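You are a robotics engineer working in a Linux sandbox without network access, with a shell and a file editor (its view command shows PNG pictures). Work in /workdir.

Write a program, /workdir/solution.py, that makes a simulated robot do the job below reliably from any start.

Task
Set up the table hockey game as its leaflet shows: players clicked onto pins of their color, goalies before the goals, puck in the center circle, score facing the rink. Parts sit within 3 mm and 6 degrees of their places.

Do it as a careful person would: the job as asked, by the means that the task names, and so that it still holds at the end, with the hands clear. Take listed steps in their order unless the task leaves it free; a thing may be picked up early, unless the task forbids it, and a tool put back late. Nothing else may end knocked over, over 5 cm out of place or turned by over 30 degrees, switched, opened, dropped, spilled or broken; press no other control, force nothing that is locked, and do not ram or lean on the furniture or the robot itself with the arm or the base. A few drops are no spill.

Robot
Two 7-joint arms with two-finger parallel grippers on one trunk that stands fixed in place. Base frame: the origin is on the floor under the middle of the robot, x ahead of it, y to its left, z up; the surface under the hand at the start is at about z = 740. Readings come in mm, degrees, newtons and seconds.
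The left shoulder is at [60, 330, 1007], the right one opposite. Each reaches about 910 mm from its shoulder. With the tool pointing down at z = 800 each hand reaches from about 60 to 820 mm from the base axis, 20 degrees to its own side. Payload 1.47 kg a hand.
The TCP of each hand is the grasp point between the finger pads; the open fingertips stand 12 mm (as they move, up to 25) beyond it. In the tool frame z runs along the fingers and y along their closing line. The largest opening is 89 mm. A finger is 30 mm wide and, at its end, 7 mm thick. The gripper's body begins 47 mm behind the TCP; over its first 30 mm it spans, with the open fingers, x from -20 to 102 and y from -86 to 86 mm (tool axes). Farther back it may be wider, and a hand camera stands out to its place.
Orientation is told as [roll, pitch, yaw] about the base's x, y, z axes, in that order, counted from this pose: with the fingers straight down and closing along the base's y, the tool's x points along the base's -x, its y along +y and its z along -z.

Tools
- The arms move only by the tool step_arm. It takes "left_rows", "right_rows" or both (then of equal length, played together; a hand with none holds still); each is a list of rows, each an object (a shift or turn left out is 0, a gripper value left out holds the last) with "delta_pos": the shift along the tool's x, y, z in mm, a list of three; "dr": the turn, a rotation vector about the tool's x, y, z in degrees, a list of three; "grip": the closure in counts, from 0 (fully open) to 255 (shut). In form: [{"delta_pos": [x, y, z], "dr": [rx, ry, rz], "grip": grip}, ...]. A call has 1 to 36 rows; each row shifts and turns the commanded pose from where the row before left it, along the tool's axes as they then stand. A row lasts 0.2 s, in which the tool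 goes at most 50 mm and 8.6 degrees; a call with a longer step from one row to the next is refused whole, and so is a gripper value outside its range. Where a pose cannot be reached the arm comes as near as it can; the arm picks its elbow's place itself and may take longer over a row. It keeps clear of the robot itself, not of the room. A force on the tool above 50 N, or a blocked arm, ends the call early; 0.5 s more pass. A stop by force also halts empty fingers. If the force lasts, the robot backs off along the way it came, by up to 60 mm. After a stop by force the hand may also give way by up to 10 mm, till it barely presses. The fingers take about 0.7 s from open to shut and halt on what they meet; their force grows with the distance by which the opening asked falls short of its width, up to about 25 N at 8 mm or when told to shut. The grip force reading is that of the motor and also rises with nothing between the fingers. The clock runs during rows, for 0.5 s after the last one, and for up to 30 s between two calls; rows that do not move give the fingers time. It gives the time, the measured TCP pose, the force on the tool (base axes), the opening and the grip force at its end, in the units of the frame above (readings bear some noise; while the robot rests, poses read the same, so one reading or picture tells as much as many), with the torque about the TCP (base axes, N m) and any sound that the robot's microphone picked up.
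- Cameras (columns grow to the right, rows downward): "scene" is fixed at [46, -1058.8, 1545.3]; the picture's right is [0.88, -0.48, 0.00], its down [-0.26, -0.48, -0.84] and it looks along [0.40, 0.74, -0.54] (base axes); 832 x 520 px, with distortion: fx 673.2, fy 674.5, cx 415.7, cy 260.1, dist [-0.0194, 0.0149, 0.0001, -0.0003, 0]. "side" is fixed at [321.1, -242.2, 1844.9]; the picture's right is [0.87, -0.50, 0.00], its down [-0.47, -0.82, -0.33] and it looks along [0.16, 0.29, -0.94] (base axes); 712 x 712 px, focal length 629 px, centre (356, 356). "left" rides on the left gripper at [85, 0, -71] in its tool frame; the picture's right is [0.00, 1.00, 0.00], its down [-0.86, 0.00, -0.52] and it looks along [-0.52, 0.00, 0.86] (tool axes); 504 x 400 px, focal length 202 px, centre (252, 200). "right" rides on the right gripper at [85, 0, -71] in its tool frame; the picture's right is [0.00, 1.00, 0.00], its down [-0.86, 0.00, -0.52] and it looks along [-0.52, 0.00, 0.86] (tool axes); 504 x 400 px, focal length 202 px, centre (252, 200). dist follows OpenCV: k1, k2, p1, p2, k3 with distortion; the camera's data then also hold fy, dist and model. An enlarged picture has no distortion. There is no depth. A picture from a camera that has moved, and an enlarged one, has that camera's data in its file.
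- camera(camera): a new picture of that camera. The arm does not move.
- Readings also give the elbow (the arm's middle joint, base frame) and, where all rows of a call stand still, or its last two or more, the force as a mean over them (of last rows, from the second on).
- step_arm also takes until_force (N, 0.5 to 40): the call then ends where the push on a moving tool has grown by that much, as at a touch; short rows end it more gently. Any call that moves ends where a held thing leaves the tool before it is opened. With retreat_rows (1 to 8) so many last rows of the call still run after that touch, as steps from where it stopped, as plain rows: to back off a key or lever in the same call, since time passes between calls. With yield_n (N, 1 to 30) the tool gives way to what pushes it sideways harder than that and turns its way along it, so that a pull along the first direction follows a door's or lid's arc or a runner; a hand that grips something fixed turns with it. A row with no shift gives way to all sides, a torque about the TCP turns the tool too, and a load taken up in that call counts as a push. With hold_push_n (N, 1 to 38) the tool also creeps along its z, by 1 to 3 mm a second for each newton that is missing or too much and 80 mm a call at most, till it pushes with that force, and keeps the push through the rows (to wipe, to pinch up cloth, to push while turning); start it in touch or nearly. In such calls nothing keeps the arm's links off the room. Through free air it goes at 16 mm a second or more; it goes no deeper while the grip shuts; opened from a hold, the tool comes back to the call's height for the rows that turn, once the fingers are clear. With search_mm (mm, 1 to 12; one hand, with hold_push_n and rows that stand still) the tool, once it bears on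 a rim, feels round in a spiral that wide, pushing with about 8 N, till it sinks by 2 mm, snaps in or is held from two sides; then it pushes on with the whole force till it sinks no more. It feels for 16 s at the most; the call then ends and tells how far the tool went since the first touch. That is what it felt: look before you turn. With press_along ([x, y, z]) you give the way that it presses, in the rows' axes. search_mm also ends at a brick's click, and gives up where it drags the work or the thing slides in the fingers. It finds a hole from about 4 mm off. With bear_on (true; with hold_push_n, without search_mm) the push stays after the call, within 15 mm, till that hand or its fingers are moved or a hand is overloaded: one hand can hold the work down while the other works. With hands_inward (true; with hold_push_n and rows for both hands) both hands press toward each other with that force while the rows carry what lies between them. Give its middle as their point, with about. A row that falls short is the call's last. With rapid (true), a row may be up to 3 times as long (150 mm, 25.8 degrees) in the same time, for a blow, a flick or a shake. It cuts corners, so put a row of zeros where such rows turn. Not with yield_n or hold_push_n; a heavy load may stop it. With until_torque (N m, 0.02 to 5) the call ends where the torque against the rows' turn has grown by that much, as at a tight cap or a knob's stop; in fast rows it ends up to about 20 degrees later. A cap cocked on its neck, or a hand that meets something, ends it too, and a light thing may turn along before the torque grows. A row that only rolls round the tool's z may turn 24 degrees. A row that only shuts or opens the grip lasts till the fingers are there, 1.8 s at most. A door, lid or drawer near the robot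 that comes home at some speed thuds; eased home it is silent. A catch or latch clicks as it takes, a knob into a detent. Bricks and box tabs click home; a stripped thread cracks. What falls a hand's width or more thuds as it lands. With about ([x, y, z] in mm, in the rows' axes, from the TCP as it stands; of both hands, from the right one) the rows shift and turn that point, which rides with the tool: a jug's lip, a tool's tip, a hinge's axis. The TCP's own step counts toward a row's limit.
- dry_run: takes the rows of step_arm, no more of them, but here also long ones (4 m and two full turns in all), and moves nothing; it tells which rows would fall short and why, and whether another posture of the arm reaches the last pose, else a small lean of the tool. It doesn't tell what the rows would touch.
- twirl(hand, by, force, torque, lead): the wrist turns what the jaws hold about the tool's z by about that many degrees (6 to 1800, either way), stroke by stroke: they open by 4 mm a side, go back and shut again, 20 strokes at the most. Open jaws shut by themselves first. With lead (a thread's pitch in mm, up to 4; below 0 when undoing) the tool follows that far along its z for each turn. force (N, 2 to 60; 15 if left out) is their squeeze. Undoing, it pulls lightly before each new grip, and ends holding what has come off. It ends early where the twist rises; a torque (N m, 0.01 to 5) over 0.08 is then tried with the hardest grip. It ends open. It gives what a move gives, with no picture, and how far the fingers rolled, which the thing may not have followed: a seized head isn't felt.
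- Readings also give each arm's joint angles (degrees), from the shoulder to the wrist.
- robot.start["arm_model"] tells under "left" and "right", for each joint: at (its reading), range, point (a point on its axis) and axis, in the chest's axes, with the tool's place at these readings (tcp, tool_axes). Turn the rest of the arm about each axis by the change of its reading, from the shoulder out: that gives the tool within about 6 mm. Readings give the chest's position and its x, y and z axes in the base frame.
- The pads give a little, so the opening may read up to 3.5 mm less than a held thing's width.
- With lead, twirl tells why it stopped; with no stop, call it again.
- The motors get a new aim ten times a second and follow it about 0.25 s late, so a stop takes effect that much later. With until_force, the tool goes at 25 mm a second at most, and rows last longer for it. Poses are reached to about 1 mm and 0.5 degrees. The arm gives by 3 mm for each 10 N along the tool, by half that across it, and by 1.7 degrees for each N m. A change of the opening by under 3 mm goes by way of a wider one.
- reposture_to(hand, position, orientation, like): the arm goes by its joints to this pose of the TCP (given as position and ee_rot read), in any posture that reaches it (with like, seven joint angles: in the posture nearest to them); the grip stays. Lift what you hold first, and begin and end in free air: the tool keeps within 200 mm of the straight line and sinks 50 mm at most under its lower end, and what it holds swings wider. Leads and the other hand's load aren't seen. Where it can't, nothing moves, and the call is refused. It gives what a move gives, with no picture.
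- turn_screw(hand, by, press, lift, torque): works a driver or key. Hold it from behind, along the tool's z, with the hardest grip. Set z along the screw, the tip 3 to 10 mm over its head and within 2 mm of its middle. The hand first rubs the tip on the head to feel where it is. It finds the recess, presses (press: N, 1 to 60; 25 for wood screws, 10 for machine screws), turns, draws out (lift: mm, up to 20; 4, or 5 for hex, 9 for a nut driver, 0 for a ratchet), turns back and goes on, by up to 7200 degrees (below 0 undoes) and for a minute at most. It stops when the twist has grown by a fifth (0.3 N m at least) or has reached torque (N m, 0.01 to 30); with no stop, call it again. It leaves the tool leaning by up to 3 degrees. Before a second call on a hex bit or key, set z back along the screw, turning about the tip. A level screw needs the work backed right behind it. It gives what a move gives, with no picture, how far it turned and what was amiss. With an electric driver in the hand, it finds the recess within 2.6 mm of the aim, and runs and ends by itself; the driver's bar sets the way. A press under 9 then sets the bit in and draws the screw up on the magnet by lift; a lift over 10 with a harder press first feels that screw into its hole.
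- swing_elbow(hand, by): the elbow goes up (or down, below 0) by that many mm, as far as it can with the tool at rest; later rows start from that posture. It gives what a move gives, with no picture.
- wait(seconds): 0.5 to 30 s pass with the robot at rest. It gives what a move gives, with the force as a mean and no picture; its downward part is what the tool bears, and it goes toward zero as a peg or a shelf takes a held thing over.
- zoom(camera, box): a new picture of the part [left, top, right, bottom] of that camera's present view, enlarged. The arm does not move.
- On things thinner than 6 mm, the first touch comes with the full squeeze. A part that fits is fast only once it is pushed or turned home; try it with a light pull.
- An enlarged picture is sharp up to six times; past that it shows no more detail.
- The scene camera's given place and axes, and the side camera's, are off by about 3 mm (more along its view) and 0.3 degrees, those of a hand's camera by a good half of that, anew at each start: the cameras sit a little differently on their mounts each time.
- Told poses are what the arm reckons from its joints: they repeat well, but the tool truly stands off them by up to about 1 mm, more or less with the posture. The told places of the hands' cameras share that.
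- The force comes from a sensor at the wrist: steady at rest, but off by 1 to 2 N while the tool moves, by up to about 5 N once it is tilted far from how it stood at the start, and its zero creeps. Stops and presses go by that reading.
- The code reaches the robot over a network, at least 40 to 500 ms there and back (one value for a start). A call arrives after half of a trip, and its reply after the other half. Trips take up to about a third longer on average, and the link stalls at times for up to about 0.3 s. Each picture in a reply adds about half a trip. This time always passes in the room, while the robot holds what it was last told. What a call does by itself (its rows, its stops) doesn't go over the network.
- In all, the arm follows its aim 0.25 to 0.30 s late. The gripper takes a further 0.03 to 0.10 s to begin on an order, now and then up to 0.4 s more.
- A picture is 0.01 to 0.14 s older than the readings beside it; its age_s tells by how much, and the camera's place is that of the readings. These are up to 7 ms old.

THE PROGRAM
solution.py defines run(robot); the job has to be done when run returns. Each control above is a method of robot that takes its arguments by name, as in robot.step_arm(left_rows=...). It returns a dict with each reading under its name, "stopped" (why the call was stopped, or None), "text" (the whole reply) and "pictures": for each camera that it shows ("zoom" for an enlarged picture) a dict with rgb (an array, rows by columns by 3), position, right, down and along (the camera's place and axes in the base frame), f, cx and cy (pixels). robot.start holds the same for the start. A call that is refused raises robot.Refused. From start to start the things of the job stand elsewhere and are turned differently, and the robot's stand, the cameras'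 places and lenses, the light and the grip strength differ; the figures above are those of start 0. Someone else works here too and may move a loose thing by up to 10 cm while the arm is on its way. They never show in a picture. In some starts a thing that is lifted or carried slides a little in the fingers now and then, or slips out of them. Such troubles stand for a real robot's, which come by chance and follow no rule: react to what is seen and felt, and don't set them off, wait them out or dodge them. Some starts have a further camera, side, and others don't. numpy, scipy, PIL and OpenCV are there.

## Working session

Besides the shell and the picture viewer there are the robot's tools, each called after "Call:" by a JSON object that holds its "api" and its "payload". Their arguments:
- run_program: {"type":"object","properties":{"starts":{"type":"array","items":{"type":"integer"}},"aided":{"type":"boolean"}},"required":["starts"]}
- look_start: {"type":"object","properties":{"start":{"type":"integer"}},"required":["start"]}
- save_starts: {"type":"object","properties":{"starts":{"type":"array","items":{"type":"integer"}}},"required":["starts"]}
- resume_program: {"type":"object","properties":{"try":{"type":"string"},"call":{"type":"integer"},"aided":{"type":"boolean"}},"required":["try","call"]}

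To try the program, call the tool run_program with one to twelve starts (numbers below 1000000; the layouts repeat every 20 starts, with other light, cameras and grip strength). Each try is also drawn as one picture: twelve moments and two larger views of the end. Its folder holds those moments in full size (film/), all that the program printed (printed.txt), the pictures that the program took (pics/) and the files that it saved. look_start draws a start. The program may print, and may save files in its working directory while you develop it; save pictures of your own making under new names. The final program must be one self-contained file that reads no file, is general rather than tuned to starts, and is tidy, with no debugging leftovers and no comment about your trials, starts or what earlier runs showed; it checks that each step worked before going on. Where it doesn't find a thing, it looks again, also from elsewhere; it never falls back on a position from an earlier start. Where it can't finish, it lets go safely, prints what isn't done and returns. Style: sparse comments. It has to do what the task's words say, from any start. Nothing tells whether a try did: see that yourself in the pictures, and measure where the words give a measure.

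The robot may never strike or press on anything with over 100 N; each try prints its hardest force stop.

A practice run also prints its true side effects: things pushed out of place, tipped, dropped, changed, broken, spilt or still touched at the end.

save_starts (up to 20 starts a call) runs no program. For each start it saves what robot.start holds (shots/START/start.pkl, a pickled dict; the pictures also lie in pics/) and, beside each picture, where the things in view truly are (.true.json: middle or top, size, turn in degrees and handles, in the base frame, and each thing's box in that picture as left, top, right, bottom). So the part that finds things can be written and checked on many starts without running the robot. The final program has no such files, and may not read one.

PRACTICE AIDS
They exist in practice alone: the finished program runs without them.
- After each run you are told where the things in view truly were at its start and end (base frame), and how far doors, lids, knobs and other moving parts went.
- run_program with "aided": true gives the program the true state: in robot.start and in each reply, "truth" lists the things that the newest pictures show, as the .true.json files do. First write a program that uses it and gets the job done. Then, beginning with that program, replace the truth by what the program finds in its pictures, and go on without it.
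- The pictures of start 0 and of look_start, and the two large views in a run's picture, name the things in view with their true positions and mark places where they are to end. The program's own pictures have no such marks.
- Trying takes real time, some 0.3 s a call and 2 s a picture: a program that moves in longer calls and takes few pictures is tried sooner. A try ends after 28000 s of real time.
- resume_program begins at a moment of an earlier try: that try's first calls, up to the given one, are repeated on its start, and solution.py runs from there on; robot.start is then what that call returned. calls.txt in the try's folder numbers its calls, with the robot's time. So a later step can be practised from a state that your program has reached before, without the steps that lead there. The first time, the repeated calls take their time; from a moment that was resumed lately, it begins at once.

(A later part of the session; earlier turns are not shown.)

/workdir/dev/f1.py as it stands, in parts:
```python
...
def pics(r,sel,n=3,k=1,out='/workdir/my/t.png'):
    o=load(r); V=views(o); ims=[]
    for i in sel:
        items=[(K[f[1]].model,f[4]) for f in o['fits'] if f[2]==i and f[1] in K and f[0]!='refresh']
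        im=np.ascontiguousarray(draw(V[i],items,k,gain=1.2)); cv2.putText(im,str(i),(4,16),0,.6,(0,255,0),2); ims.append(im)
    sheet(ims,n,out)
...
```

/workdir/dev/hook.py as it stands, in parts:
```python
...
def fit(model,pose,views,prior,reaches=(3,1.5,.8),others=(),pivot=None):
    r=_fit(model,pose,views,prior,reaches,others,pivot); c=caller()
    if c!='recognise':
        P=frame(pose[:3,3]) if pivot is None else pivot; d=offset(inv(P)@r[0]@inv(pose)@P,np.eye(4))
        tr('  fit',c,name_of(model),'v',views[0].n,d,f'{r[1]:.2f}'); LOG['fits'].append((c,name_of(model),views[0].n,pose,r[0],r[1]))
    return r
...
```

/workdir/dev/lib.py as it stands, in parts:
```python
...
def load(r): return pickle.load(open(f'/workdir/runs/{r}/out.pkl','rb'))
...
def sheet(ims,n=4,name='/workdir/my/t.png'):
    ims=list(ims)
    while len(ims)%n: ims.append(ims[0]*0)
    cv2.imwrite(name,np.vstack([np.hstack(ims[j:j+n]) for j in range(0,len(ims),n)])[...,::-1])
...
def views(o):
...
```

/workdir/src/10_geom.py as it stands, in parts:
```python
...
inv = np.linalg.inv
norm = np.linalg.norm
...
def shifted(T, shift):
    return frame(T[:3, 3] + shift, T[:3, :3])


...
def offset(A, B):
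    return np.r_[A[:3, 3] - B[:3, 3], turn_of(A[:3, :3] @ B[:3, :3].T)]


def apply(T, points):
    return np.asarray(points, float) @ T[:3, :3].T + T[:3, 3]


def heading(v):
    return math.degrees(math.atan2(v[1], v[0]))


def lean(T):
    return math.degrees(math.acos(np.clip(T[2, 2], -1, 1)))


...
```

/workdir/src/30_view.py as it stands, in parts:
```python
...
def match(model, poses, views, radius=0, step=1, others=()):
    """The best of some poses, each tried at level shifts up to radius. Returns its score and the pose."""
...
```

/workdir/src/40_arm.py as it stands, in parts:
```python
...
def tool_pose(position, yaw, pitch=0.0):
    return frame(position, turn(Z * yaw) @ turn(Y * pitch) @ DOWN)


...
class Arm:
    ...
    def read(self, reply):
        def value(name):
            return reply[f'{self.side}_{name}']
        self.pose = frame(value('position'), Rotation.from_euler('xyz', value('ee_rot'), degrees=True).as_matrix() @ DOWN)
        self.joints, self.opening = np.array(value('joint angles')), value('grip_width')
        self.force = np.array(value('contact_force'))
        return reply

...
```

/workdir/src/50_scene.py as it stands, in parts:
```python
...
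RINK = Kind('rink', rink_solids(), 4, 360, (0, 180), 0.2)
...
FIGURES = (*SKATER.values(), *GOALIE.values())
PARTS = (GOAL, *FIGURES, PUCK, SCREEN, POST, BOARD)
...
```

View /workdir/runs/020_start4/film.png

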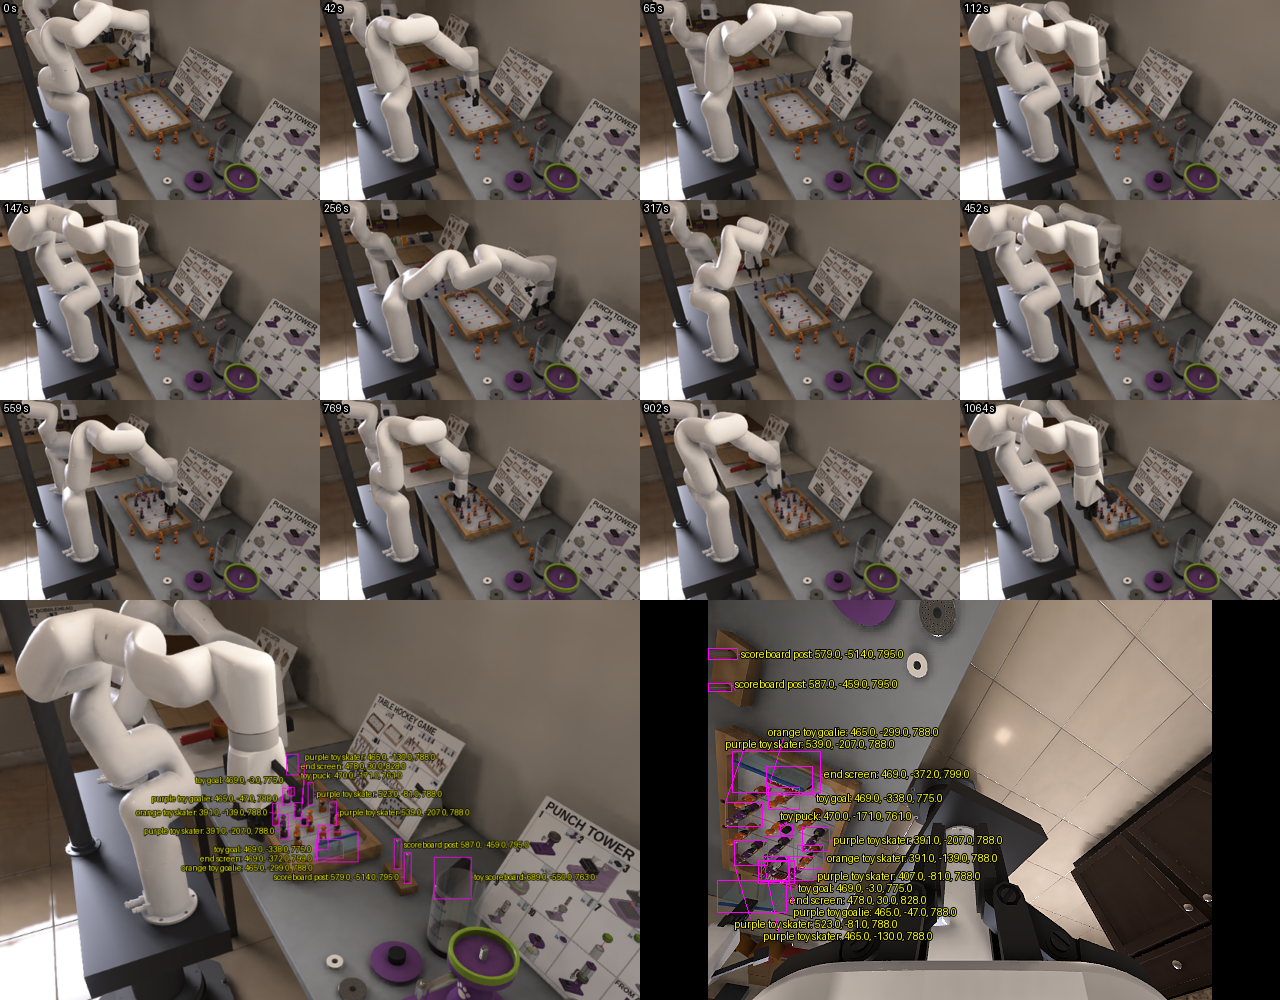

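```bash
cd /workdir && awk '$1>=396' runs/020_start4/trace.txt | cut -c1-330; echo; awk '$1>=288 && $1<=312' runs/020_start4/trace.txt | cut -c1-330
```

```text
 396  968.3   fit verify end screen v 112 [-1.4 -0.6 -0.  -0.1 -0.1  0.2] 0.87
 396  968.3   fit measure_rink rink v 112 [ 0.2 -0.4 -0.   0.   0.  -0.1] 0.26
 396  968.3 MOVE end screen left cost 0.2 from [571.3 143.7 745.8] yaw 90.0 lean 0.0 to [469.1  30.7 766.1] yaw 0.2 lean 0.0 depth 14 grip [ 0.   0.  67.7] spin 0 tilt 0 w 6.0 (22, 16) 0s
 398  975.5     reposture_to {'hand': 'right'} [210.1, -590.0, 1080.0] [0.3, 0.6, -0.3] 16.8 
 400  983.1   rec confirm end screen v 113 [0.4 1.2 0.1] 0.95
 403  990.5   width 5.6 J [-21  34  45 109 -31  50 -49] drift 31
 406  997.1   fit measure_load end screen v 114 [ 0.5  0.3  0.1 -0.1  0.3  0. ] 0.74
 406  997.1   fit measure_rink rink v 114 [-1.7  0.7  0.2 -0.  -0.  -0.1] 0.26
 408 1001.5     step_arm {'until_force': 12} [467.0, 30.5, 850.7] [-1.7, 1.1, -0.5] 5.6 stopped in row 5 (left hand): FORCE got
 409 1010.8     step_arm {'hold_push_n': 15, 'search_mm': 4} [467.6, 32.8, 838.6] [0.2, 0.3, 0.2] 5.6 the left tool went since the first touch: [-0.3, 2.1, -0.6] / stopped in row 4 (left hand): it sank and bears again, or is held from two sides; the commanded pose is now the measured one
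 410 1013.0     step_arm {'until_force': 18} [467.4, 31.5, 838.4] [0.4, 0.3, 0.2] 6.1 stopped in row 6 (left hand): FORCE got
 411 1015.2     step_arm {'until_force': 18} [467.3, 32.3, 838.4] [0.4, -0.1, 0.4] 5.6 stopped in row 6 (left hand): FORCE got
 411 1015.2   seat False [-0.6  1.1  4.4] 5.6
 414 1018.6   fit measure_load end screen v 115 [-0.1 -0.3  0.1 -0.2  2.2  0. ] 0.82
 414 1018.6   fit measure_rink rink v 115 [-1.2  0.4  0.1 -0.  -0.   0.1] 0.23
 416 1024.5     step_arm {'until_force': 12} [467.8, 30.7, 838.6] [-1.6, -0.8, 0.6] 6.1 stopped in row 10 (left hand): FORCE got
 417 1026.8     step_arm {'until_force': 18} [467.8, 30.2, 838.5] [-1.4, -0.2, 1.4] 6.1 stopped in row 6 (left hand): FORCE got
 418 1029.1     step_arm {'until_force': 18} [467.7, 30.5, 838.4] [-1.6, 0.1, 1.7] 5.6 stopped in row 6 (left hand): FORCE got
 419 1031.3     step_arm {'until_force': 18} [467.8, 29.8, 838.3] [-1.6, 0.0, 1.4] 6.1 stopped in row 6 (left hand): FORCE got
 419 1031.3   seat False [ 0.4 -1.7  4.2] 6.1
 422 1034.8   fit measure_load end screen v 116 [-0.2 -0.1  0.1  0.2  0.7 -0.1] 0.82
 422 1034.8   fit measure_rink rink v 116 [ 0. -0. -0. -0.  0. -0.] 0.22
 424 1039.4     step_arm {'until_force': 12} [467.7, 30.7, 850.5] [0.4, 0.1, 0.5] 5.6 stopped in row 6 (left hand): FORCE got
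 425 1057.2     step_arm {'hold_push_n': 15, 'search_mm': 4} [474.3, 29.8, 845.4] [0.6, 3.0, 5.3] 6.1 the left tool went since the first touch: [5.9, -0.8, -5.0]
 426 1059.5     step_arm {'until_force': 18} [473.4, 29.1, 844.9] [-0.2, 2.7, 1.8] 6.1 stopped in row 6 (left hand): FORCE got
 427 1061.7     step_arm {'until_force': 18} [473.1, 28.6, 844.6] [0.8, 1.9, 0.9] 6.1 stopped in row 6 (left hand): FORCE got
 427 1061.7   seat False [ 5.2 -2.7 10.6] 6.1
 428 1063.4 END cpu 92s

 288  713.2   rec confirm orange skater v 90 [-0.5  0.3  1.8] 0.41
 288  713.2 MOVE orange skater right cost 1.4 from [ 495.  -169.4  756.1] yaw -89.1 lean 0.2 to [ 396.1 -136.4  756.1] yaw -89.7 lean 0.0 depth 8 grip [ 0.   0.5 49.7] spin -90 tilt 10 w 26.8 (43, 37) 0s
 290  716.5   rec confirm orange skater v 91 [-0.2 -0.2  0. ] 0.51
 293  724.9   width 24.0 J [ 17  19   2 120   3  51  16] drift 1
 296  729.5   fit measure_load orange skater v 92 [-0.4 -0.3 -0.2 -0.1  0.5  0.6] 0.41
 296  729.5   fit measure_rink rink v 92 [ 0.8  0.4  0.3 -0.  -0.  -0. ] 0.48
 298  734.2     step_arm {'until_force': 12} [398.7, -135.9, 815.4] [0.3, 0.1, 0.5] 24.0 stopped in row 6 (right hand): FORCE got
 299  739.4     step_arm {'hold_push_n': 15, 'search_mm': 4} [395.6, -135.7, 805.9] [0.6, -0.1, 1.1] 23.7 the right tool went since the first touch: [-3.0, 0.4, -9.3] / stopped in row 4 (right hand): it sank and bears again, or is held from two sides; the commanded pose is now the measured one
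 300  741.6     step_arm {'until_force': 18} [396.0, -135.6, 805.9] [-0.1, -0.5, 1.3] 23.7 stopped in row 4 (right hand): FORCE got
 301  743.8     step_arm {'until_force': 18} [396.1, -135.7, 805.9] [-0.3, -0.6, 0.5] 23.7 stopped in row 4 (right hand): FORCE got
 301  743.8   seat False [-1.7  0.6  0. ] 23.7
 304  747.1   fit measure_load orange skater v 93 [ 0.   0.2 -0.1  0.3  0.1  3. ] 0.44
 304  747.1   fit measure_rink rink v 93 [ 0.6  0.1  0.3 -0.  -0.  -0. ] 0.49
 306  751.7     step_arm {'until_force': 12} [397.8, -135.9, 814.6] [-0.4, 0.2, 1.0] 23.7 stopped in row 6 (right hand): FORCE got
 307  757.0     step_arm {'hold_push_n': 15, 'search_mm': 4} [397.2, -135.7, 805.9] [-0.3, 0.2, 0.6] 23.7 the right tool went since the first touch: [-1.0, 0.2, -8.3] / stopped in row 4 (right hand): it sank and bears again, or is held from two sides; the commanded pose is now the measured one
 308  759.0     step_arm {'until_force': 18} [397.2, -135.5, 805.8] [-0.7, -0.3, 0.9] 23.7 stopped in row 4 (right hand): FORCE got
 309  761.2     step_arm {'until_force': 18} [397.2, -135.4, 805.9] [-0.7, -0.3, 1.0] 23.7 stopped in row 4 (right hand): FORCE got
 309  761.2   seat False [-0.8  0.8  0.2] 23.7
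 312  764.4   fit measure_load orange skater v 94 [ 0.4 -0.3 -0.   0.  -0.3  1.1] 0.42
 312  764.4   fit measure_rink rink v 94 [ 0.2  0.1  0.3 -0.  -0.   0. ] 0.52
```

```bash
cd /workdir && cat dev/lib.py dev/f1.py && python3 - <<'E'
import pickle
L=pickle.load(open('runs/020_start4/out.pkl','rb'))
print(len(L['truth']), L['truth'][-1][2][:2])
for c,v,t in L['truth']:
    if 286<=c<=326:
        print(c,v,[(x['name'][:6],x.get('middle') or x.get('top'),x.get('turn')) for x in t if 'orange' in str(x)] if c in (290,296,304,312,318,324) else '')
E
```

```text
import glob,pickle,json,sys,time,os
for _f in sorted(glob.glob('/workdir/src/[0-9]*.py')):
    exec(compile(open(_f).read(),_f,'exec'),globals())
np.set_printoptions(precision=2,suppress=True,linewidth=200)
def load(r): return pickle.load(open(f'/workdir/runs/{r}/out.pkl','rb'))
COL={'orange':(255,255,0),'purple':(0,255,0),'wood':(0,255,255),'black':(255,0,255),'white':(255,0,0),'red':(0,255,255),'blue':(255,255,0),'green':(255,0,0),'steel':(0,255,0),'yellow':(255,0,0)}
def draw(v,items,k=1,rot=True,gain=1.0):
    im=cv2.resize(np.clip(v.rgb*gain,0,255).astype('u1'),None,fx=k,fy=k,interpolation=cv2.INTER_CUBIC)
    for m,T in items:
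        p,uv,n,s,pa=v.outline(m,T)
        for q,c in zip(uv,pa):
            x,y=np.round((q+.5)*k-.5).astype(int); im[y:y+1+(k>1),x:x+1+(k>1)]=COL.get(c,(255,255,255))
    return im[::-1,::-1] if rot else im
def sheet(ims,n=4,name='/workdir/my/t.png'):
    ims=list(ims)
    while len(ims)%n: ims.append(ims[0]*0)
    cv2.imwrite(name,np.vstack([np.hstack(ims[j:j+n]) for j in range(0,len(ims),n)])[...,::-1])
def show(T): return f'{T[:3,3].round(2)} yaw {heading(T[:3,0]):.2f} lean {lean(T):.2f}'
def refine(build,P,free,groups,reaches=(2,1.2,.8,.6),pp=(3,3,3,3,3,5),cams=(),sig=1.5,verbose=True):
    """build(P)->solids; groups: list of [pose,views]; free: names in P"""
    P={k:np.array(v,float) for k,v in P.items()}
    idx=[(k,j) for k in free for j in range(P[k].size)]
    n=len(idx); x=np.zeros(n+6*len(groups)+6*len(cams)); m0=[c.mount.copy() for c in cams]
    prior=np.r_[np.full(n,sig),np.tile(np.array(pp)+1e-3,len(groups)),np.tile([2,2,3,.25,.25,.25],len(cams))]
    def par(x):
        Q={k:v.copy() for k,v in P.items()}
        for (k,j),d in zip(idx,x): Q[k].flat[j]+=d
        return Q
    def setc(x):
        for i,c in enumerate(cams): c.mount=m0[i]+x[n+6*len(groups)+6*i:][:6]
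        for g in groups:
            for v in g[1]: v.align()
    for reach in reaches:
        setc(x); M=Model(build(par(x)),P.get('step',1.0)); seen=[]
        for gi,(T,views) in enumerate(groups):
            T=nudged(T,x[n+6*gi:][:6])
            for v in views:
                e=v.edges(M,T,reach)
                if not e: continue
                u=np.einsum('kij,nkj->nki',M.to_unit,e[0][:,None]-M.centre)
                r=np.where(M.shape==BALL,norm(u,axis=2),np.where(M.shape==ROD,np.maximum(norm(u[...,:2],axis=2),abs(u[...,2])),abs(u).max(2)))
                o=abs(r-1).argmin(1)
                seen.append((gi,v,o,u[np.arange(len(o)),o],e))
        def misses(x):
            setc(x); S=build(par(x)); c=np.array([s[2] for s in S]); A=np.array([s[3] for s in S])
            return np.concatenate([((v.project(apply(nudged(groups[gi][0],x[n+6*gi:][:6]),c[o]+np.einsum('nij,nj->ni',A[o],u)))-e[1])*e[2]).sum(1) for gi,v,o,u,e in seen])
        w=np.concatenate([s[4][3] for s in seen])
        x=solve(misses,w*3,x,prior,.6*reach); r=misses(x)
        if verbose: print('reach',reach,'n',len(r),'rms',np.sqrt(np.average(np.minimum(r*r,1),weights=w)).round(3),'w',w.mean().round(2))
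    for gi,g in enumerate(groups): g[0]=nudged(g[0],x[n+6*gi:][:6])
    Q=par(x)
    if verbose:
        for k in free: print(k,Q[k].round(2).tolist())
        for g in groups: print(show(g[0]))
        for c in cams: print('mount',c.mount)
    return Q
def V_(d,cam=None):
    if cam is None:
        cam=Camera(); cam.mount=d['mount']; cam.tint=d['tint']
    v=View(d,cam); T=d.get('tool'); v.tool=T if isinstance(T,np.ndarray) else v.told@inv(LENS); v.hand=Model(hand_solids(d.get('w',88.7)),50)
    return v
def truth(s):
    T={}
    for f in glob.glob(f'/workdir/shots/{s%20}/pics/*.true.json'):
        for t in json.load(open(f))['things']: T[(t['name'],tuple(t['centre']))]=t
    return list(T.values())
def views(o):
    cams={}
    for s in SIDES:
        cams[s]=Camera(); cams[s].__dict__.update(o.get(s,{}))
    out=[]
    for d in o['views']:
        d=dict(d,rgb=cv2.imdecode(d['png'],1)); v=V_(d,cams[d['side']]); v.by=d['by']; v.side=d['side']; v.n=len(out); out.append(v)
    return out
exec(open('/workdir/dev/lib.py').read())
K={k.name:k for k in (RINK,*PARTS,*HELD_BY.values())}
def pics(r,sel,n=3,k=1,out='/workdir/my/t.png'):
    o=load(r); V=views(o); ims=[]
    for i in sel:
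        items=[(K[f[1]].model,f[4]) for f in o['fits'] if f[2]==i and f[1] in K and f[0]!='refresh']
        im=np.ascontiguousarray(draw(V[i],items,k,gain=1.2)); cv2.putText(im,str(i),(4,16),0,.6,(0,255,0),2); ims.append(im)
    sheet(ims,n,out)
if __name__=='__main__':
    pics(sys.argv[1],list(map(int,sys.argv[2:])),min(3,len(sys.argv)-2))
428 [{'name': 'toy goal', 'centre': [469.0, -3.0, 775.0], 'size': [34.0, 70.0, 38.0], 'yaw': -90.0, 'tilt': 0, 'foot_top_z': [756.0, 794.0]}, {'name': 'end screen', 'centre': [478.0, 30.0, 828.0], 'size': [110.0, 6.0, 66.0], 'yaw': -179.0, 'tilt': 8, 'foot_top_z': [788.0, 868.0]}]
286 89 
287 90 
288 90 
289 91 
290 91 [('orange', None, None), ('orange', None, None)]
291 92 
292 92 
293 92 
294 92 
295 92 
296 92 [('orange', None, None), ('orange', None, None)]
297 93 
298 93 
299 93 
300 93 
301 93 
302 93 
303 93 
304 93 [('orange', None, None), ('orange', None, None)]
305 94 
306 94 
307 94 
308 94 
309 94 
310 94 
311 94 
312 94 [('orange', None, None), ('orange', None, None)]
313 95 
314 95 
315 95 
316 95 
317 95 
318 95 [('orange', None, None), ('orange', None, None)]
319 95 
320 95 
321 96 
322 96 
323 96 
324 96 [('orange', None, None), ('orange', None, None)]
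325 96 
326 97 
```

```bash
cd /workdir && python3 - <<'E'
import pickle
L=pickle.load(open('runs/020_start4/out.pkl','rb'))
last=None
for c,v,t in L['truth']:
    if 396<=c<=428:
        s=[(x['centre'],x['yaw'],x['tilt'],x['foot_top_z']) for x in t if 'screen' in x['name'] and x['centre'][1]>-100]
        if s!=last: print(c,v,s)
        last=s
for c,v,t in L['truth']:
    if 286<=c<=326:
        s=[(x['centre'],x['yaw'],x['tilt']) for x in t if 'orange toy sk' in x['name']]
        if s!=last: print(c,v,s)
        last=s
E
python3 dev/f1.py 020_start4 114 115 116 92 93 94
```

```text
396 112 [([573.0, 145.0, 778.0], -90.0, 0, [745.0, 811.0])]
404 114 [([573.0, 146.0, 823.0], -90.0, 0, [790.0, 857.0])]
405 114 [([470.0, 30.0, 823.0], -180.0, 0, [790.0, 856.0])]
407 115 [([469.0, 31.0, 812.0], -180.0, 0, [778.0, 845.0])]
408 115 [([469.0, 31.0, 811.0], -180.0, 1, [777.0, 844.0])]
409 115 [([469.0, 32.0, 799.0], -180.0, 1, [766.0, 832.0])]
410 115 [([469.0, 31.0, 799.0], -180.0, 0, [766.0, 832.0])]
411 115 [([469.0, 32.0, 799.0], 180.0, 1, [766.0, 832.0])]
412 115 [([468.0, 32.0, 820.0], 180.0, 1, [787.0, 853.0])]
413 115 [([469.0, 32.0, 824.0], -180.0, 2, [790.0, 859.0])]
414 115 [([469.0, 32.0, 824.0], 180.0, 2, [790.0, 859.0])]
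415 116 [([469.0, 31.0, 812.0], -180.0, 1, [779.0, 846.0])]
416 116 [([469.0, 31.0, 799.0], 180.0, 1, [766.0, 832.0])]
418 116 [([469.0, 31.0, 799.0], -180.0, 1, [766.0, 832.0])]
419 116 [([469.0, 30.0, 799.0], 180.0, 2, [766.0, 832.0])]
420 116 [([470.0, 32.0, 821.0], -180.0, 1, [788.0, 854.0])]
421 116 [([469.0, 33.0, 825.0], -180.0, 0, [791.0, 858.0])]
423 117 [([470.0, 31.0, 813.0], 180.0, 1, [779.0, 847.0])]
424 117 [([471.0, 31.0, 811.0], 180.0, 2, [777.0, 846.0])]
425 117 [([480.0, 30.0, 807.0], -180.0, 8, [767.0, 847.0])]
426 117 [([479.0, 30.0, 807.0], -180.0, 8, [766.0, 847.0])]
427 117 [([479.0, 30.0, 807.0], -180.0, 9, [766.0, 847.0])]
428 117 [([478.0, 30.0, 828.0], -179.0, 8, [788.0, 868.0])]
286 89 [([560.0, -611.0, 772.0], 109.0, 0)]
```

View /workdir/my/t.png

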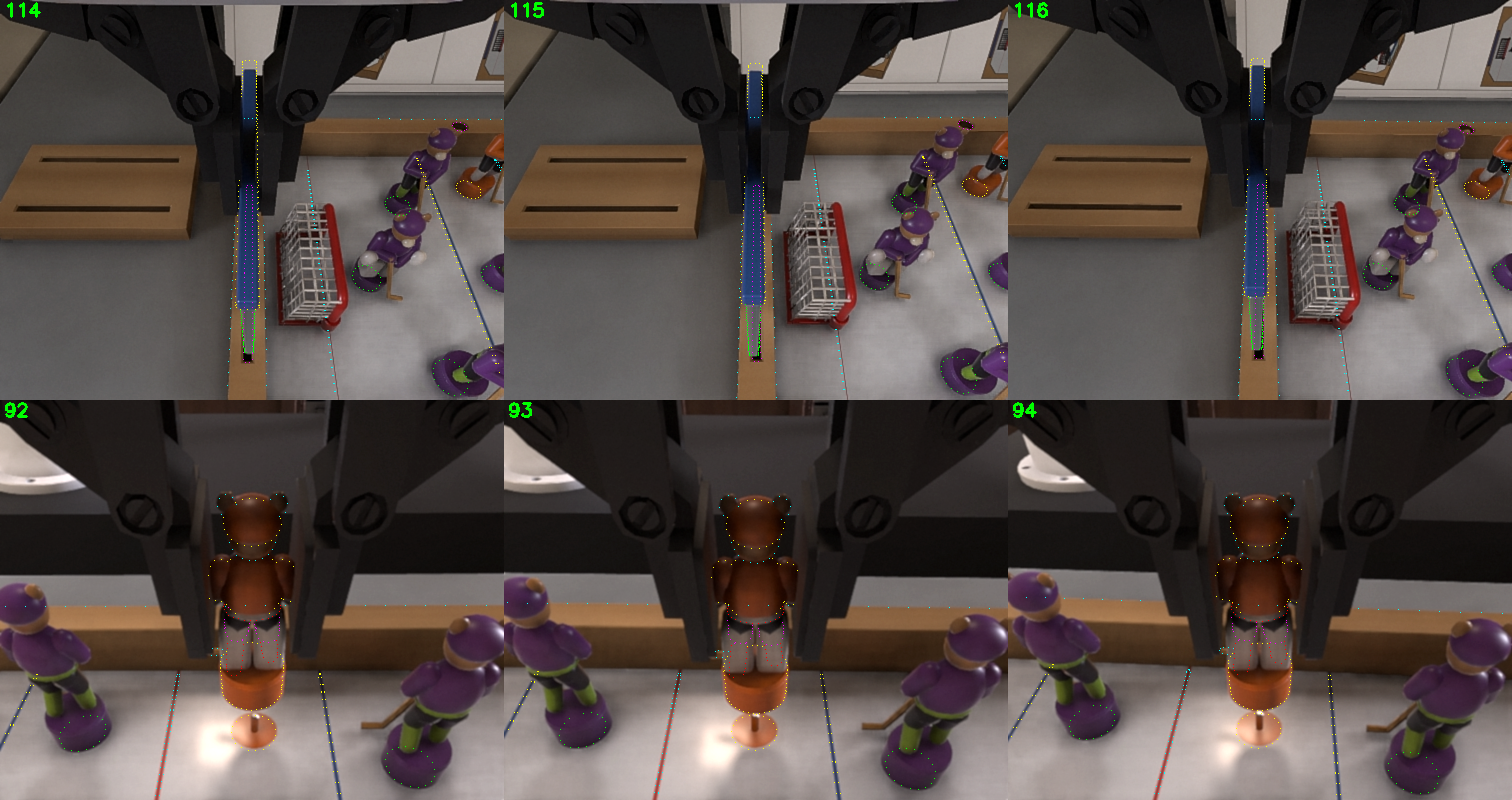

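```bash
cd /workdir && cat > dev/s1.py <<'E'
exec(open('/workdir/dev/lib.py').read())
K={k.name:k for k in (RINK,*PARTS)}
def true_of(o,call,kind,pose):
    T=[t for c,v,t in o['truth'] if c<=call][-1]
    mid=apply(pose,kind.middle)
    T=[t for t in T if norm(np.array(t['centre'])-mid)<25 and (kind.name.split()[-1][:5] in t['name'] or kind in FIGURES and 'toy' in t['name'])]
    return min(T,key=lambda t:norm(np.array(t['centre'])-mid)) if T else None
if __name__=='__main__':
  for r in sys.argv[1:]:
    o=load(r); line=r+': '
    for c,name,n,p0,p1,share in o['fits']:
        if c in('measure_load','in_hand'):
            k=K[name]; t=true_of(o,o['views'][n]['call'],k,p0)
            if t:
                d=np.array(t['centre'])-apply(p1,k.middle); dz=t['foot_top_z'][0]-apply(p1,k.cloud)[:,2].min()
                if abs(d[2])>1.9 or t['tilt']>2 or norm(d[:2])>3: line+=f"\n   v{n} {name} d{d.round(1)} foot {dz:.1f} tilt {t['tilt']} est lean {lean(p1):.1f} share {share:.2f} w {o['views'][n]['w']}"
                else: line+='.'
    print(line)
E
python3 dev/s1.py $(ls runs | grep -E '^0(18|19|20)_')
```

```text
018_start1: ..................
018_start2: .....
019_start2: ..........
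019_start6: .........
   v86 orange goalie d[ 0.9 -3.3 -0.1] foot -0.8 tilt 1 est lean 0.8 share 0.39 w 27.5
019_start7: ......
   v72 purple skater d[ 1.2 -0.3 -4.1] foot -3.9 tilt 0 est lean 0.7 share 0.69 w 23.9....
   v99 end screen d[-3.1  0.2 -9.3] foot -9.0 tilt 0 est lean 1.5 share 0.81 w 5.6..
019_start9: ...
   v56 purple skater d[ 1.5 -0.5 -3.2] foot -3.8 tilt 0 est lean 1.2 share 0.75 w 24.0....
   v71 orange skater d[ 0.6 -0.5 -2.4] foot -2.1 tilt 1 est lean 0.9 share 0.69 w 24.0........
020_start0: .
   v50 goal d[-1.9 -1.   1.4] foot -3.3 tilt 9 est lean 0.4 share 0.23 w 69.2
   v53 purple skater d[-4.2 -1.3 -4. ] foot -4.4 tilt 0 est lean 1.5 share 0.55 w 24.0...
   v65 purple goalie d[ 1.  -3.2 -0.2] foot 0.1 tilt 0 est lean 0.8 share 0.51 w 24.0.........
020_start10: .........
   v86 orange goalie d[-1.3 -3.8 -0.5] foot -0.2 tilt 0 est lean 1.2 share 0.47 w 23.9.......
020_start2: .................
020_start3: ......
   v65 purple goalie d[-2.1 -2.4 -0. ] foot 0.3 tilt 0 est lean 0.6 share 0.72 w 24.0..
   v86 orange goalie d[-1.9 -3.2 -0.3] foot -1.0 tilt 0 est lean 0.8 share 0.47 w 24.0......
020_start4: 
   v47 goal d[ 1.3  0.  -2. ] foot -1.5 tilt 1 est lean 1.4 share 0.86 w 64.8...
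   v60 purple skater d[-2.3 -2.   0.8] foot 0.5 tilt 0 est lean 2.1 share 0.68 w 23.7...
   v85 orange goalie d[-1.5 -2.8 -4. ] foot -3.4 tilt 0 est lean 1.9 share 0.31 w 24.0......
   v102 orange skater d[-3.   1.1  0.5] foot 0.1 tilt 2 est lean 1.9 share 0.73 w 14.4...
   v114 end screen d[ 2.4 -0.9 -5.4] foot -5.2 tilt 0 est lean 0.2 share 0.74 w 5.6
   v115 end screen d[ 2.6 -0.2 -4.8] foot -3.7 tilt 2 est lean 2.2 share 0.82 w 5.6
   v116 end screen d[ 2.   0.4 -4.1] foot -4.6 tilt 0 est lean 0.5 share 0.82 w 5.6
020_start6: ....
   v66 purple skater d[ 1.7 -0.6 -3.2] foot -2.9 tilt 0 est lean 1.1 share 0.75 w 24.1.....
   v93 orange goalie d[-0.1 -3.1 -0.3] foot 0.0 tilt 0 est lean 0.5 share 0.37 w 24.1......
```

```bash
cd /workdir && cat > dev/s2.py <<'E'
exec(open('/workdir/dev/s1.py').read().split("if __name__")[0])
rows=[]
for r in sys.argv[1:]:
    o=load(r); V=views(o); prev=-9
    for c,name,n,p0,p1,share in o['fits']:
        if c in('measure_load','in_hand'):
            k=K[name]; t=true_of(o,o['views'][n]['call'],k,p0); first=n>prev+1; prev=n
            if not first: continue
            v=V[n]; pivot=tool_pose(v.tool[:3,3],heading(v.tool[:3,1])-90)
            prior=(1.5,1,4,2,3,8) if k in FIGURES else (1.5,.3,4,.3,3,.5*bool(k.turns))
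            t0=time.time()
            sc,p=match(k.model,[shifted(p0,-Z*dz) for dz in range(0,15,2)],[v])
            dz0=(p-p0)[2,3]
            p,sh=fit(k.model,p,[v],prior,pivot=pivot)
            e=offset(inv(pivot)@p@inv(p0)@pivot,np.eye(4))
            mid=lambda T:apply(T,k.middle)
            tz=t['centre'][2]-mid(p0)[2] if t else np.nan
            rows.append((name,tz,(mid(p)-mid(p0))[2]))
            if abs(tz)>1.9 or abs(rows[-1][2])>1.2: print(r,n,name,f'true {tz:.1f} start {dz0:.0f} est {rows[-1][2]:.1f}',e,f'{share:.2f}->{sh:.2f}')
for g in ('goal','skater','goalie','puck','screen','post','board'):
    d=np.array([(b-a) for n,a,b in rows if n.endswith(g) and np.isfinite(a)]); print(g,len(d),d.mean().round(2),d.std().round(2),abs(d).max().round(1))
E
python3 dev/s2.py $(ls runs | grep -E '^0(18|19|20)_')
```

```text
018_start1 50 goal true 0.2 start 0 est 1.3 [-0.18  0.01 -1.4   0.08 -0.69 -0.07] 0.60->0.63
018_start1 53 purple skater true 0.2 start 0 est 1.4 [-0.13  0.29 -1.41 -0.08  0.24  0.12] 0.79->0.77
018_start1 56 purple skater true 0.3 start 0 est 1.6 [ 0.39  0.27 -1.6  -0.18  0.44 -0.01] 0.73->0.72
018_start1 59 purple skater true 0.8 start 0 est 2.1 [ 0.43 -0.16 -2.1   0.07  0.28  1.69] 0.77->0.76
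018_start1 78 orange skater true nan start 0 est 2.3 [ 1.1  -0.85 -2.3   0.26 -0.06  0.28] 0.52->0.50
018_start1 84 orange skater true nan start 0 est 1.3 [ 1.11 -0.78 -1.32  0.13  0.08  0.66] 0.51->0.52
018_start1 87 orange goalie true -0.2 start -14 est -15.1 [-2.18 -0.34 15.97 -0.22 -4.25 -1.16] 0.20->0.24
018_start1 90 puck true -0.6 start -2 est -3.4 [-1.42  0.31  3.4  -0.05  0.69  0.  ] 0.98->0.93
018_start1 93 end screen true 0.4 start 0 est 1.4 [-0.35 -0.12 -1.37 -0.52  1.29  0.09] 0.81->0.81
018_start1 99 end screen true 1.0 start -10 est -6.6 [ 0.13 -0.22  6.6  -0.23 -0.46 -0.03] 0.88->0.82
019_start2 56 purple skater true 0.1 start 0 est 2.2 [ 0.93  0.58 -2.18 -0.17 -0.22  0.17] 0.67->0.69
019_start2 62 purple goalie true -0.4 start 0 est 1.7 [ 0.16 -0.08 -1.67  0.2  -0.02  0.52] 0.61->0.62
019_start2 65 purple skater true -0.6 start 0 est 1.5 [ 1.63  0.13 -1.5   0.13 -0.36 -0.37] 0.70->0.72
019_start6 56 purple skater true 0.1 start 0 est 1.2 [-0.73  0.56 -1.19 -0.16  0.5   0.34] 0.77->0.76
019_start6 59 purple skater true -2.0 start 0 est -0.5 [ 0.07 -0.65  0.52 -0.04  0.55  0.89] 0.80->0.79
019_start6 65 purple skater true -0.2 start 0 est 1.2 [ 1.14 -0.73 -1.21 -0.05  0.65 -0.48] 0.78->0.78
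019_start6 68 purple goalie true -0.0 start 0 est 1.3 [-0.02  0.59 -1.26 -0.17  0.44 -0.56] 0.75->0.75
019_start7 66 purple skater true 2.1 start 0 est 2.9 [-0.14 -0.18 -2.96  0.04  0.23 -0.7 ] 0.69->0.68
019_start7 72 purple skater true -4.5 start -2 est -2.7 [-0.57 -0.36  2.77 -0.1   0.64  1.18] 0.69->0.72
019_start7 78 orange skater true nan start 0 est 1.5 [ 1.27  0.19 -1.5   0.02  0.05  2.14] 0.52->0.52
019_start7 84 orange skater true nan start 0 est 1.4 [ 0.76 -0.22 -1.41  0.13 -0.19  1.95] 0.55->0.54
019_start7 90 orange skater true 0.8 start 0 est 2.3 [ 0.73 -0.27 -2.3   0.36 -0.07  0.27] 0.52->0.51
019_start7 93 orange goalie true 0.6 start 0 est 1.4 [ 1.15 -0.17 -1.62 -0.05  1.31  1.23] 0.48->0.49
019_start7 96 puck true -0.2 start 0 est -3.0 [-2.82  0.17  2.99  0.    0.76 -0.  ] 0.97->0.97
019_start7 99 end screen true -9.4 start -8 est -7.9 [ 0.06 -0.37  7.95  0.55  1.09 -0.16] 0.81->0.86
019_start9 56 purple skater true -3.7 start -2 est -3.2 [-0.89 -0.29  3.25 -0.02  0.76  0.88] 0.75->0.78
019_start9 71 orange skater true -2.9 start -4 est -2.2 [ 0.51 -0.48  2.27  0.03  0.49  1.03] 0.69->0.70
019_start9 77 orange skater true nan start 0 est 1.2 [ 0.71 -0.29 -1.23 -0.57  0.61  2.16] 0.52->0.52
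019_start9 90 puck true 0.3 start 0 est -1.7 [-1.35  0.33  1.69 -0.05 -1.48 -0.  ] 0.75->0.47
019_start9 105 post true -1.3 start -2 est -3.6 [-2.35 -0.05  3.61 -0.24  1.45  0.  ] 0.80->0.78
019_start9 108 post true 0.3 start 0 est -1.2 [-2.09  0.51  1.23  0.16  0.96 -0.  ] 0.68->0.69
020_start0 53 purple skater true -4.3 start -4 est -3.4 [-0.05  1.18  3.41  0.48 -0.41  0.18] 0.55->0.62
020_start0 59 purple skater true 0.9 start 0 est 2.4 [ 0.99 -0.42 -2.38  0.03  0.05 -0.04] 0.65->0.67
020_start0 62 purple skater true 0.8 start 0 est 2.0 [ 1.59  0.7  -1.96 -0.05  0.09  0.83] 0.61->0.60
020_start0 65 purple goalie true -0.1 start 0 est 1.4 [ 0.56 -0.28 -1.45 -0.11  0.12  0.94] 0.51->0.52
020_start0 68 purple skater true -1.0 start 0 est 1.4 [ 1.24  0.56 -1.43  0.33 -1.87 -1.76] 0.65->0.64
020_start0 89 puck true 0.6 start 0 est -1.8 [-1.93 -0.4   1.79  0.09  0.88 -0.  ] 0.94->0.95
020_start0 101 post true 0.1 start -4 est -2.2 [-1.05 -1.18  2.36  0.28  1.59 -0.  ] 0.76->0.79
020_start10 47 goal true 0.6 start 0 est 1.4 [ 1.07 -0.1  -1.29 -0.11  0.51  0.21] 0.68->0.68
020_start10 56 purple skater true 0.3 start 0 est 1.3 [-0.27  0.11 -1.27  0.05 -0.16  0.46] 0.73->0.72
020_start10 59 purple skater true 0.5 start 0 est 1.5 [ 0.64 -0.41 -1.52 -0.16  0.32  0.41] 0.76->0.77
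020_start10 65 purple goalie true 0.6 start 0 est 1.4 [ 0.12 -0.74 -1.43 -0.41  0.42  1.07] 0.57->0.54
020_start10 68 purple skater true 1.4 start 0 est 3.3 [ 0.22 -0.33 -3.28  0.1  -0.13 -0.93] 0.64->0.65
020_start10 74 orange skater true nan start 0 est 1.5 [ 0.55 -0.69 -1.47 -0.3   0.4   1.47] 0.56->0.56
020_start10 89 puck true -0.6 start 0 est -2.5 [-0.62 -0.07  2.46 -0.02 -0.63 -0.  ] 0.91->0.88
020_start10 101 post true 0.0 start 0 est -2.1 [-1.07 -0.73  2.14 -0.3   0.25 -0.  ] 0.83->0.83
020_start2 56 purple skater true 0.0 start 0 est 1.7 [ 0.7   0.61 -1.71 -0.02 -0.55 -0.28] 0.70->0.68
020_start2 62 purple goalie true 0.1 start 0 est 1.4 [ 0.9   0.03 -1.44  0.15 -0.14  0.69] 0.62->0.63
020_start2 69 purple skater true -1.0 start 0 est 1.3 [ 0.4  -0.71 -1.23 -0.36 -0.45 -1.24] 0.71->0.70
020_start2 90 puck true -0.3 start -2 est -3.6 [-1.94  0.1   3.57 -0.04 -0.72 -0.  ] 0.95->0.96
020_start2 99 post true 0.8 start 0 est 2.0 [-0.69  0.65 -2.03  0.22  0.2   0.  ] 0.83->0.82
020_start2 102 post true 0.7 start 0 est 1.6 [-0.75  0.71 -1.56  0.25  0.27 -0.  ] 0.83->0.83
020_start2 105 scoreboard true -0.5 start -2 est -2.5 [-1.19  0.25  2.55 -0.27 -0.84 -0.11] 0.91->0.89
020_start3 56 purple skater true 0.7 start 0 est 1.3 [-1.07 -0.14 -1.3  -0.36  0.31  1.6 ] 0.77->0.78
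020_start3 89 puck true 0.5 start 0 est -3.3 [-2.39  1.04  3.18 -0.47 -2.5   0.  ] 0.94->0.93
020_start3 95 end screen true -0.7 start -4 est -2.8 [ 0.57  0.56  2.85 -0.08  0.34  0.27] 0.80->0.83
020_start3 106 scoreboard true 0.5 start 0 est -1.9 [-3.2   1.64  1.97  0.11  0.92  0.38] 0.77->0.78
020_start4 47 goal true -2.8 start 0 est -1.5 [-1.63 -0.13  1.76 -0.18 -1.27  0.48] 0.86->0.86
020_start4 60 purple skater true 1.1 start 0 est 1.9 [-0.52 -0.37 -1.86 -0.13  1.11  0.68] 0.68->0.67
020_start4 64 purple skater true 0.4 start 0 est 1.6 [ 0.83 -0.54 -1.67 -0.    1.05  0.22] 0.62->0.63
020_start4 70 purple skater true -0.9 start 0 est 1.4 [-0.38  0.59 -1.45 -0.43 -0.04 -0.42] 0.83->0.83
020_start4 85 orange goalie true -4.1 start -4 est -3.8 [-0.35 -0.57  3.77  0.02  1.41  2.07] 0.31->0.44
020_start4 102 orange skater true 1.3 start 0 est 2.7 [-0.04 -0.83 -2.61 -1.57 -0.37 -2.14] 0.73->0.73
020_start4 108 puck true -0.1 start 0 est -3.0 [-2.58 -0.86  3.02  0.35  0.75  0.  ] 0.99->0.98
020_start4 114 end screen true -5.5 start -4 est -4.6 [-0.89  0.19  4.65 -0.09  0.68  0.04] 0.74->0.79
020_start6 60 purple skater true 0.0 start 0 est 1.9 [ 0.85  0.69 -1.89  0.25  0.33  0.59] 0.53->0.55
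020_start6 66 purple skater true -3.8 start -2 est -3.0 [ 0.04 -1.34  3.02 -0.03  0.66  0.73] 0.75->0.77
020_start6 84 orange skater true nan start -4 est -3.7 [ 0.5  -1.2   3.7  -0.1   0.46  0.88] 0.65->0.69
020_start6 96 orange skater true nan start -14 est -13.6 [ 0.37  0.41 13.76 -1.8   2.11  4.63] 0.20->0.19
020_start6 99 puck true -0.5 start -2 est -2.7 [-1.03 -0.07  2.75  0.07 -0.16  0.  ] 0.89->0.94
goal 24 0.81 0.56 1.8
skater 72 0.98 0.6 2.4
goalie 24 0.19 3.2 15.0
puck 9 -2.64 0.59 3.8
screen 20 -0.04 1.91 7.6
post 14 -0.19 1.37 2.4
board 7 -0.7 1.23 2.4
```

```bash
cd /workdir && grep -h -B1 -A1 -E "first touch: \[[-0-9., ]*, -[01]\.[0-9]\]" runs/020_start*/trace.txt | cut -c1-170 | sed 's/step_arm//; s/the \(left\|right\) tool went since the//' | cut -c13-150
```

```text
     {'until_force': 12} [640.6, -3.6, 813.0] [-0.2, 1.8, 0.9] 24.0 stopped in row 7 (left hand): FORCE got
     {'hold_push_n': 15, 'search_mm': 4} [641.7, -3.2, 805.6] [2.0, 0.5, 0.3] 24.0  first touch: [1.2, 0.5, -0.7] / heard:
  seat True [ 2.1  1.8 -0.6] 24.0

     {'until_force': 12} [505.9, 121.0, 813.3] [-0.3, 1.2, -0.3] 26.0 stopped in row 6 (left hand): FORCE got
     {'hold_push_n': 15, 'search_mm': 4} [505.8, 121.3, 805.3] [0.0, 0.9, -1.0] 25.7  first touch: [-0.9, -0.3, -0.8] / he
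  seat True [-1.   0.4 -0.2] 25.7

     {'until_force': 12} [562.1, -211.9, 812.9] [0.2, 0.6, -0.1] 23.9 stopped in row 6 (right hand): FORCE got
     {'hold_push_n': 15, 'search_mm': 4} [561.6, -211.7, 805.6] [-0.1, 0.7, -0.1] 23.5  first touch: [-0.4, 0.2, -0.7] / 
  seat True [0.6 0.4 0.1] 23.5

     {'until_force': 12} [621.4, -246.7, 820.4] [-0.2, 1.0, 0.1] 23.9 stopped in row 6 (right hand): FORCE got
     {'hold_push_n': 15, 'search_mm': 4} [620.2, -245.8, 812.1] [-0.4, 1.1, 1.3] 23.9  first touch: [-0.8, 0.1, -0.7] / h
  seat True [0.2 0.1 0.5] 23.9

     {'until_force': 12} [618.9, -321.1, 846.0] [-1.9, -0.2, 0.0] 5.7 stopped in row 7 (right hand): FORCE got
     {'hold_push_n': 15, 'search_mm': 4} [614.3, -325.1, 832.6] [5.5, 3.7, 8.4] 5.7  first touch: [-4.2, -3.9, -1.3]
  seat True [-4.5 -3.6 -0.8] 5.7

     {'until_force': 12} [615.7, 78.9, 844.9] [-0.8, 0.8, -0.6] 5.7 stopped in row 8 (left hand): FORCE got
     {'hold_push_n': 15, 'search_mm': 4} [613.4, 82.3, 832.1] [0.3, -1.0, -0.7] 5.7  first touch: [-1.8, 3.2, -0.2] / stop
  seat True [-2.3  3.4 -1.2] 5.7

     {'until_force': 12} [420.4, -126.5, 797.9] [-1.0, -0.1, 0.3] 65.3 stopped in row 5 (right hand): FORCE got
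     {'hold_push_n': 15, 'search_mm': 4} [416.9, -128.9, 788.4] [4.0, 0.4, 5.8] 65.3  first touch: [-3.5, -2.8, -1.6]
  seat True [-3.5 -2.2 -1.2] 65.3

     {'until_force': 12} [418.2, -14.2, 813.3] [0.5, 0.0, 0.2] 23.7 stopped in row 6 (left hand): FORCE got
     {'hold_push_n': 15, 'search_mm': 4} [417.8, -13.5, 805.8] [0.2, -0.3, 1.0] 23.7  first touch: [-0.5, 0.5, -0.7] / hea
  seat True [-0.3  0.8  0.1] 23.7

     {'until_force': 12} [420.1, 230.0, 846.2] [0.8, -0.7, -0.4] 5.6 stopped in row 6 (left hand): FORCE got
     {'hold_push_n': 15, 'search_mm': 4} [415.5, 230.6, 832.5] [6.0, -0.9, 5.0] 5.6  first touch: [-4.4, 0.7, -0.9]
  seat True [-4.7  0.7 -1.4] 5.6

     {'until_force': 12} [467.0, 30.5, 850.7] [-1.7, 1.1, -0.5] 5.6 stopped in row 5 (left hand): FORCE got
     {'hold_push_n': 15, 'search_mm': 4} [467.6, 32.8, 838.6] [0.2, 0.3, 0.2] 5.6  first touch: [-0.3, 2.1, -0.6] / stoppe
     {'until_force': 18} [467.4, 31.5, 838.4] [0.4, 0.3, 0.2] 6.1 stopped in row 6 (left hand): FORCE got

     {'until_force': 12} [461.1, -112.9, 813.4] [-0.3, 0.4, 1.0] 23.5 stopped in row 6 (left hand): FORCE got
     {'hold_push_n': 15, 'search_mm': 4} [461.3, -112.4, 805.7] [0.2, 0.2, 0.0] 23.5  first touch: [0.0, -0.2, -0.8] / hea
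  seat True [-0.1  0.   0.6] 23.5
```

```bash
cd /workdir && python3 - <<'E'
exec(open('/workdir/dev/f1.py').read().split("if __name__")[0])
ims=[]
for r,n in (('018_start1',87),('018_start1',99),('020_start6',95),('020_start6',96),('020_start0',50),('020_start4',91)):
    pics(r,[n],1); ims.append(cv2.imread('/workdir/my/t.png')[...,::-1])
sheet(ims,3)
E
awk '$1>=301 && $1<=316' runs/020_start6/trace.txt | cut -c1-230 | grep -v FORCE
```

```text
 301  648.3   fit verify orange goalie v 94 [-0.2  0.2  0.1  0.1 -0.2 -0.1] 0.50
 301  648.3   fit measure_rink rink v 94 [-0.1 -0.   0.1 -0.   0.  -0. ] 0.72
 301  648.3 MOVE orange skater right cost 1.3 from [ 759.3 -378.4  740.1] yaw -17.9 lean 0.0 to [ 577.3 -110.9  756. ] yaw -89.9 lean 0.0 depth 8 grip [-0.  -2.5 49.7] spin -90 tilt 10 w 26.8 (43, 37) 0s
 303  652.6   rec confirm orange skater v 95 [-0.9 -0.5  2.9] 0.64
 306  658.4   width 24.1 J [-30  67  46  58 -34  67 -69] drift 46
 309  664.0   fit measure_load orange skater v 96 [-0.   0.3 -0.   0.2 -0.6  2.2] 0.20
 309  664.0   fit measure_rink rink v 96 [ 0.7 -0.1 -0.   0.   0.  -0.1] 0.50
 312  673.8     step_arm {'hold_push_n': 15, 'search_mm': 4} [575.8, -112.0, 805.7] [0.4, 0.2, 0.2] 23.5 the right tool went since the first touch: [0.1, -4.9, -9.3] / heard: snap / stopped in row 4 (right hand): it sank and bears
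 312  673.8   seat True [ 0.3 -4.3  0.1] 23.5
 315  676.5   fit verify orange skater v 97 [-0.5  0.1  0.   0.  -0.1  0.9] 0.54
 315  676.5   fit measure_rink rink v 97 [ 0.9 -0.1  0.1  0.   0.  -0. ] 0.63
 315  676.5 MOVE puck left cost 0.2 from [716.8 286.9 739.9] yaw 0.0 lean 0.0 to [519.9 -19.  756. ] yaw 30.1 lean 0.0 depth 0 grip [-0.  0. 27.] spin 30 tilt 0 w 22.0 (38, 29) 0s
```

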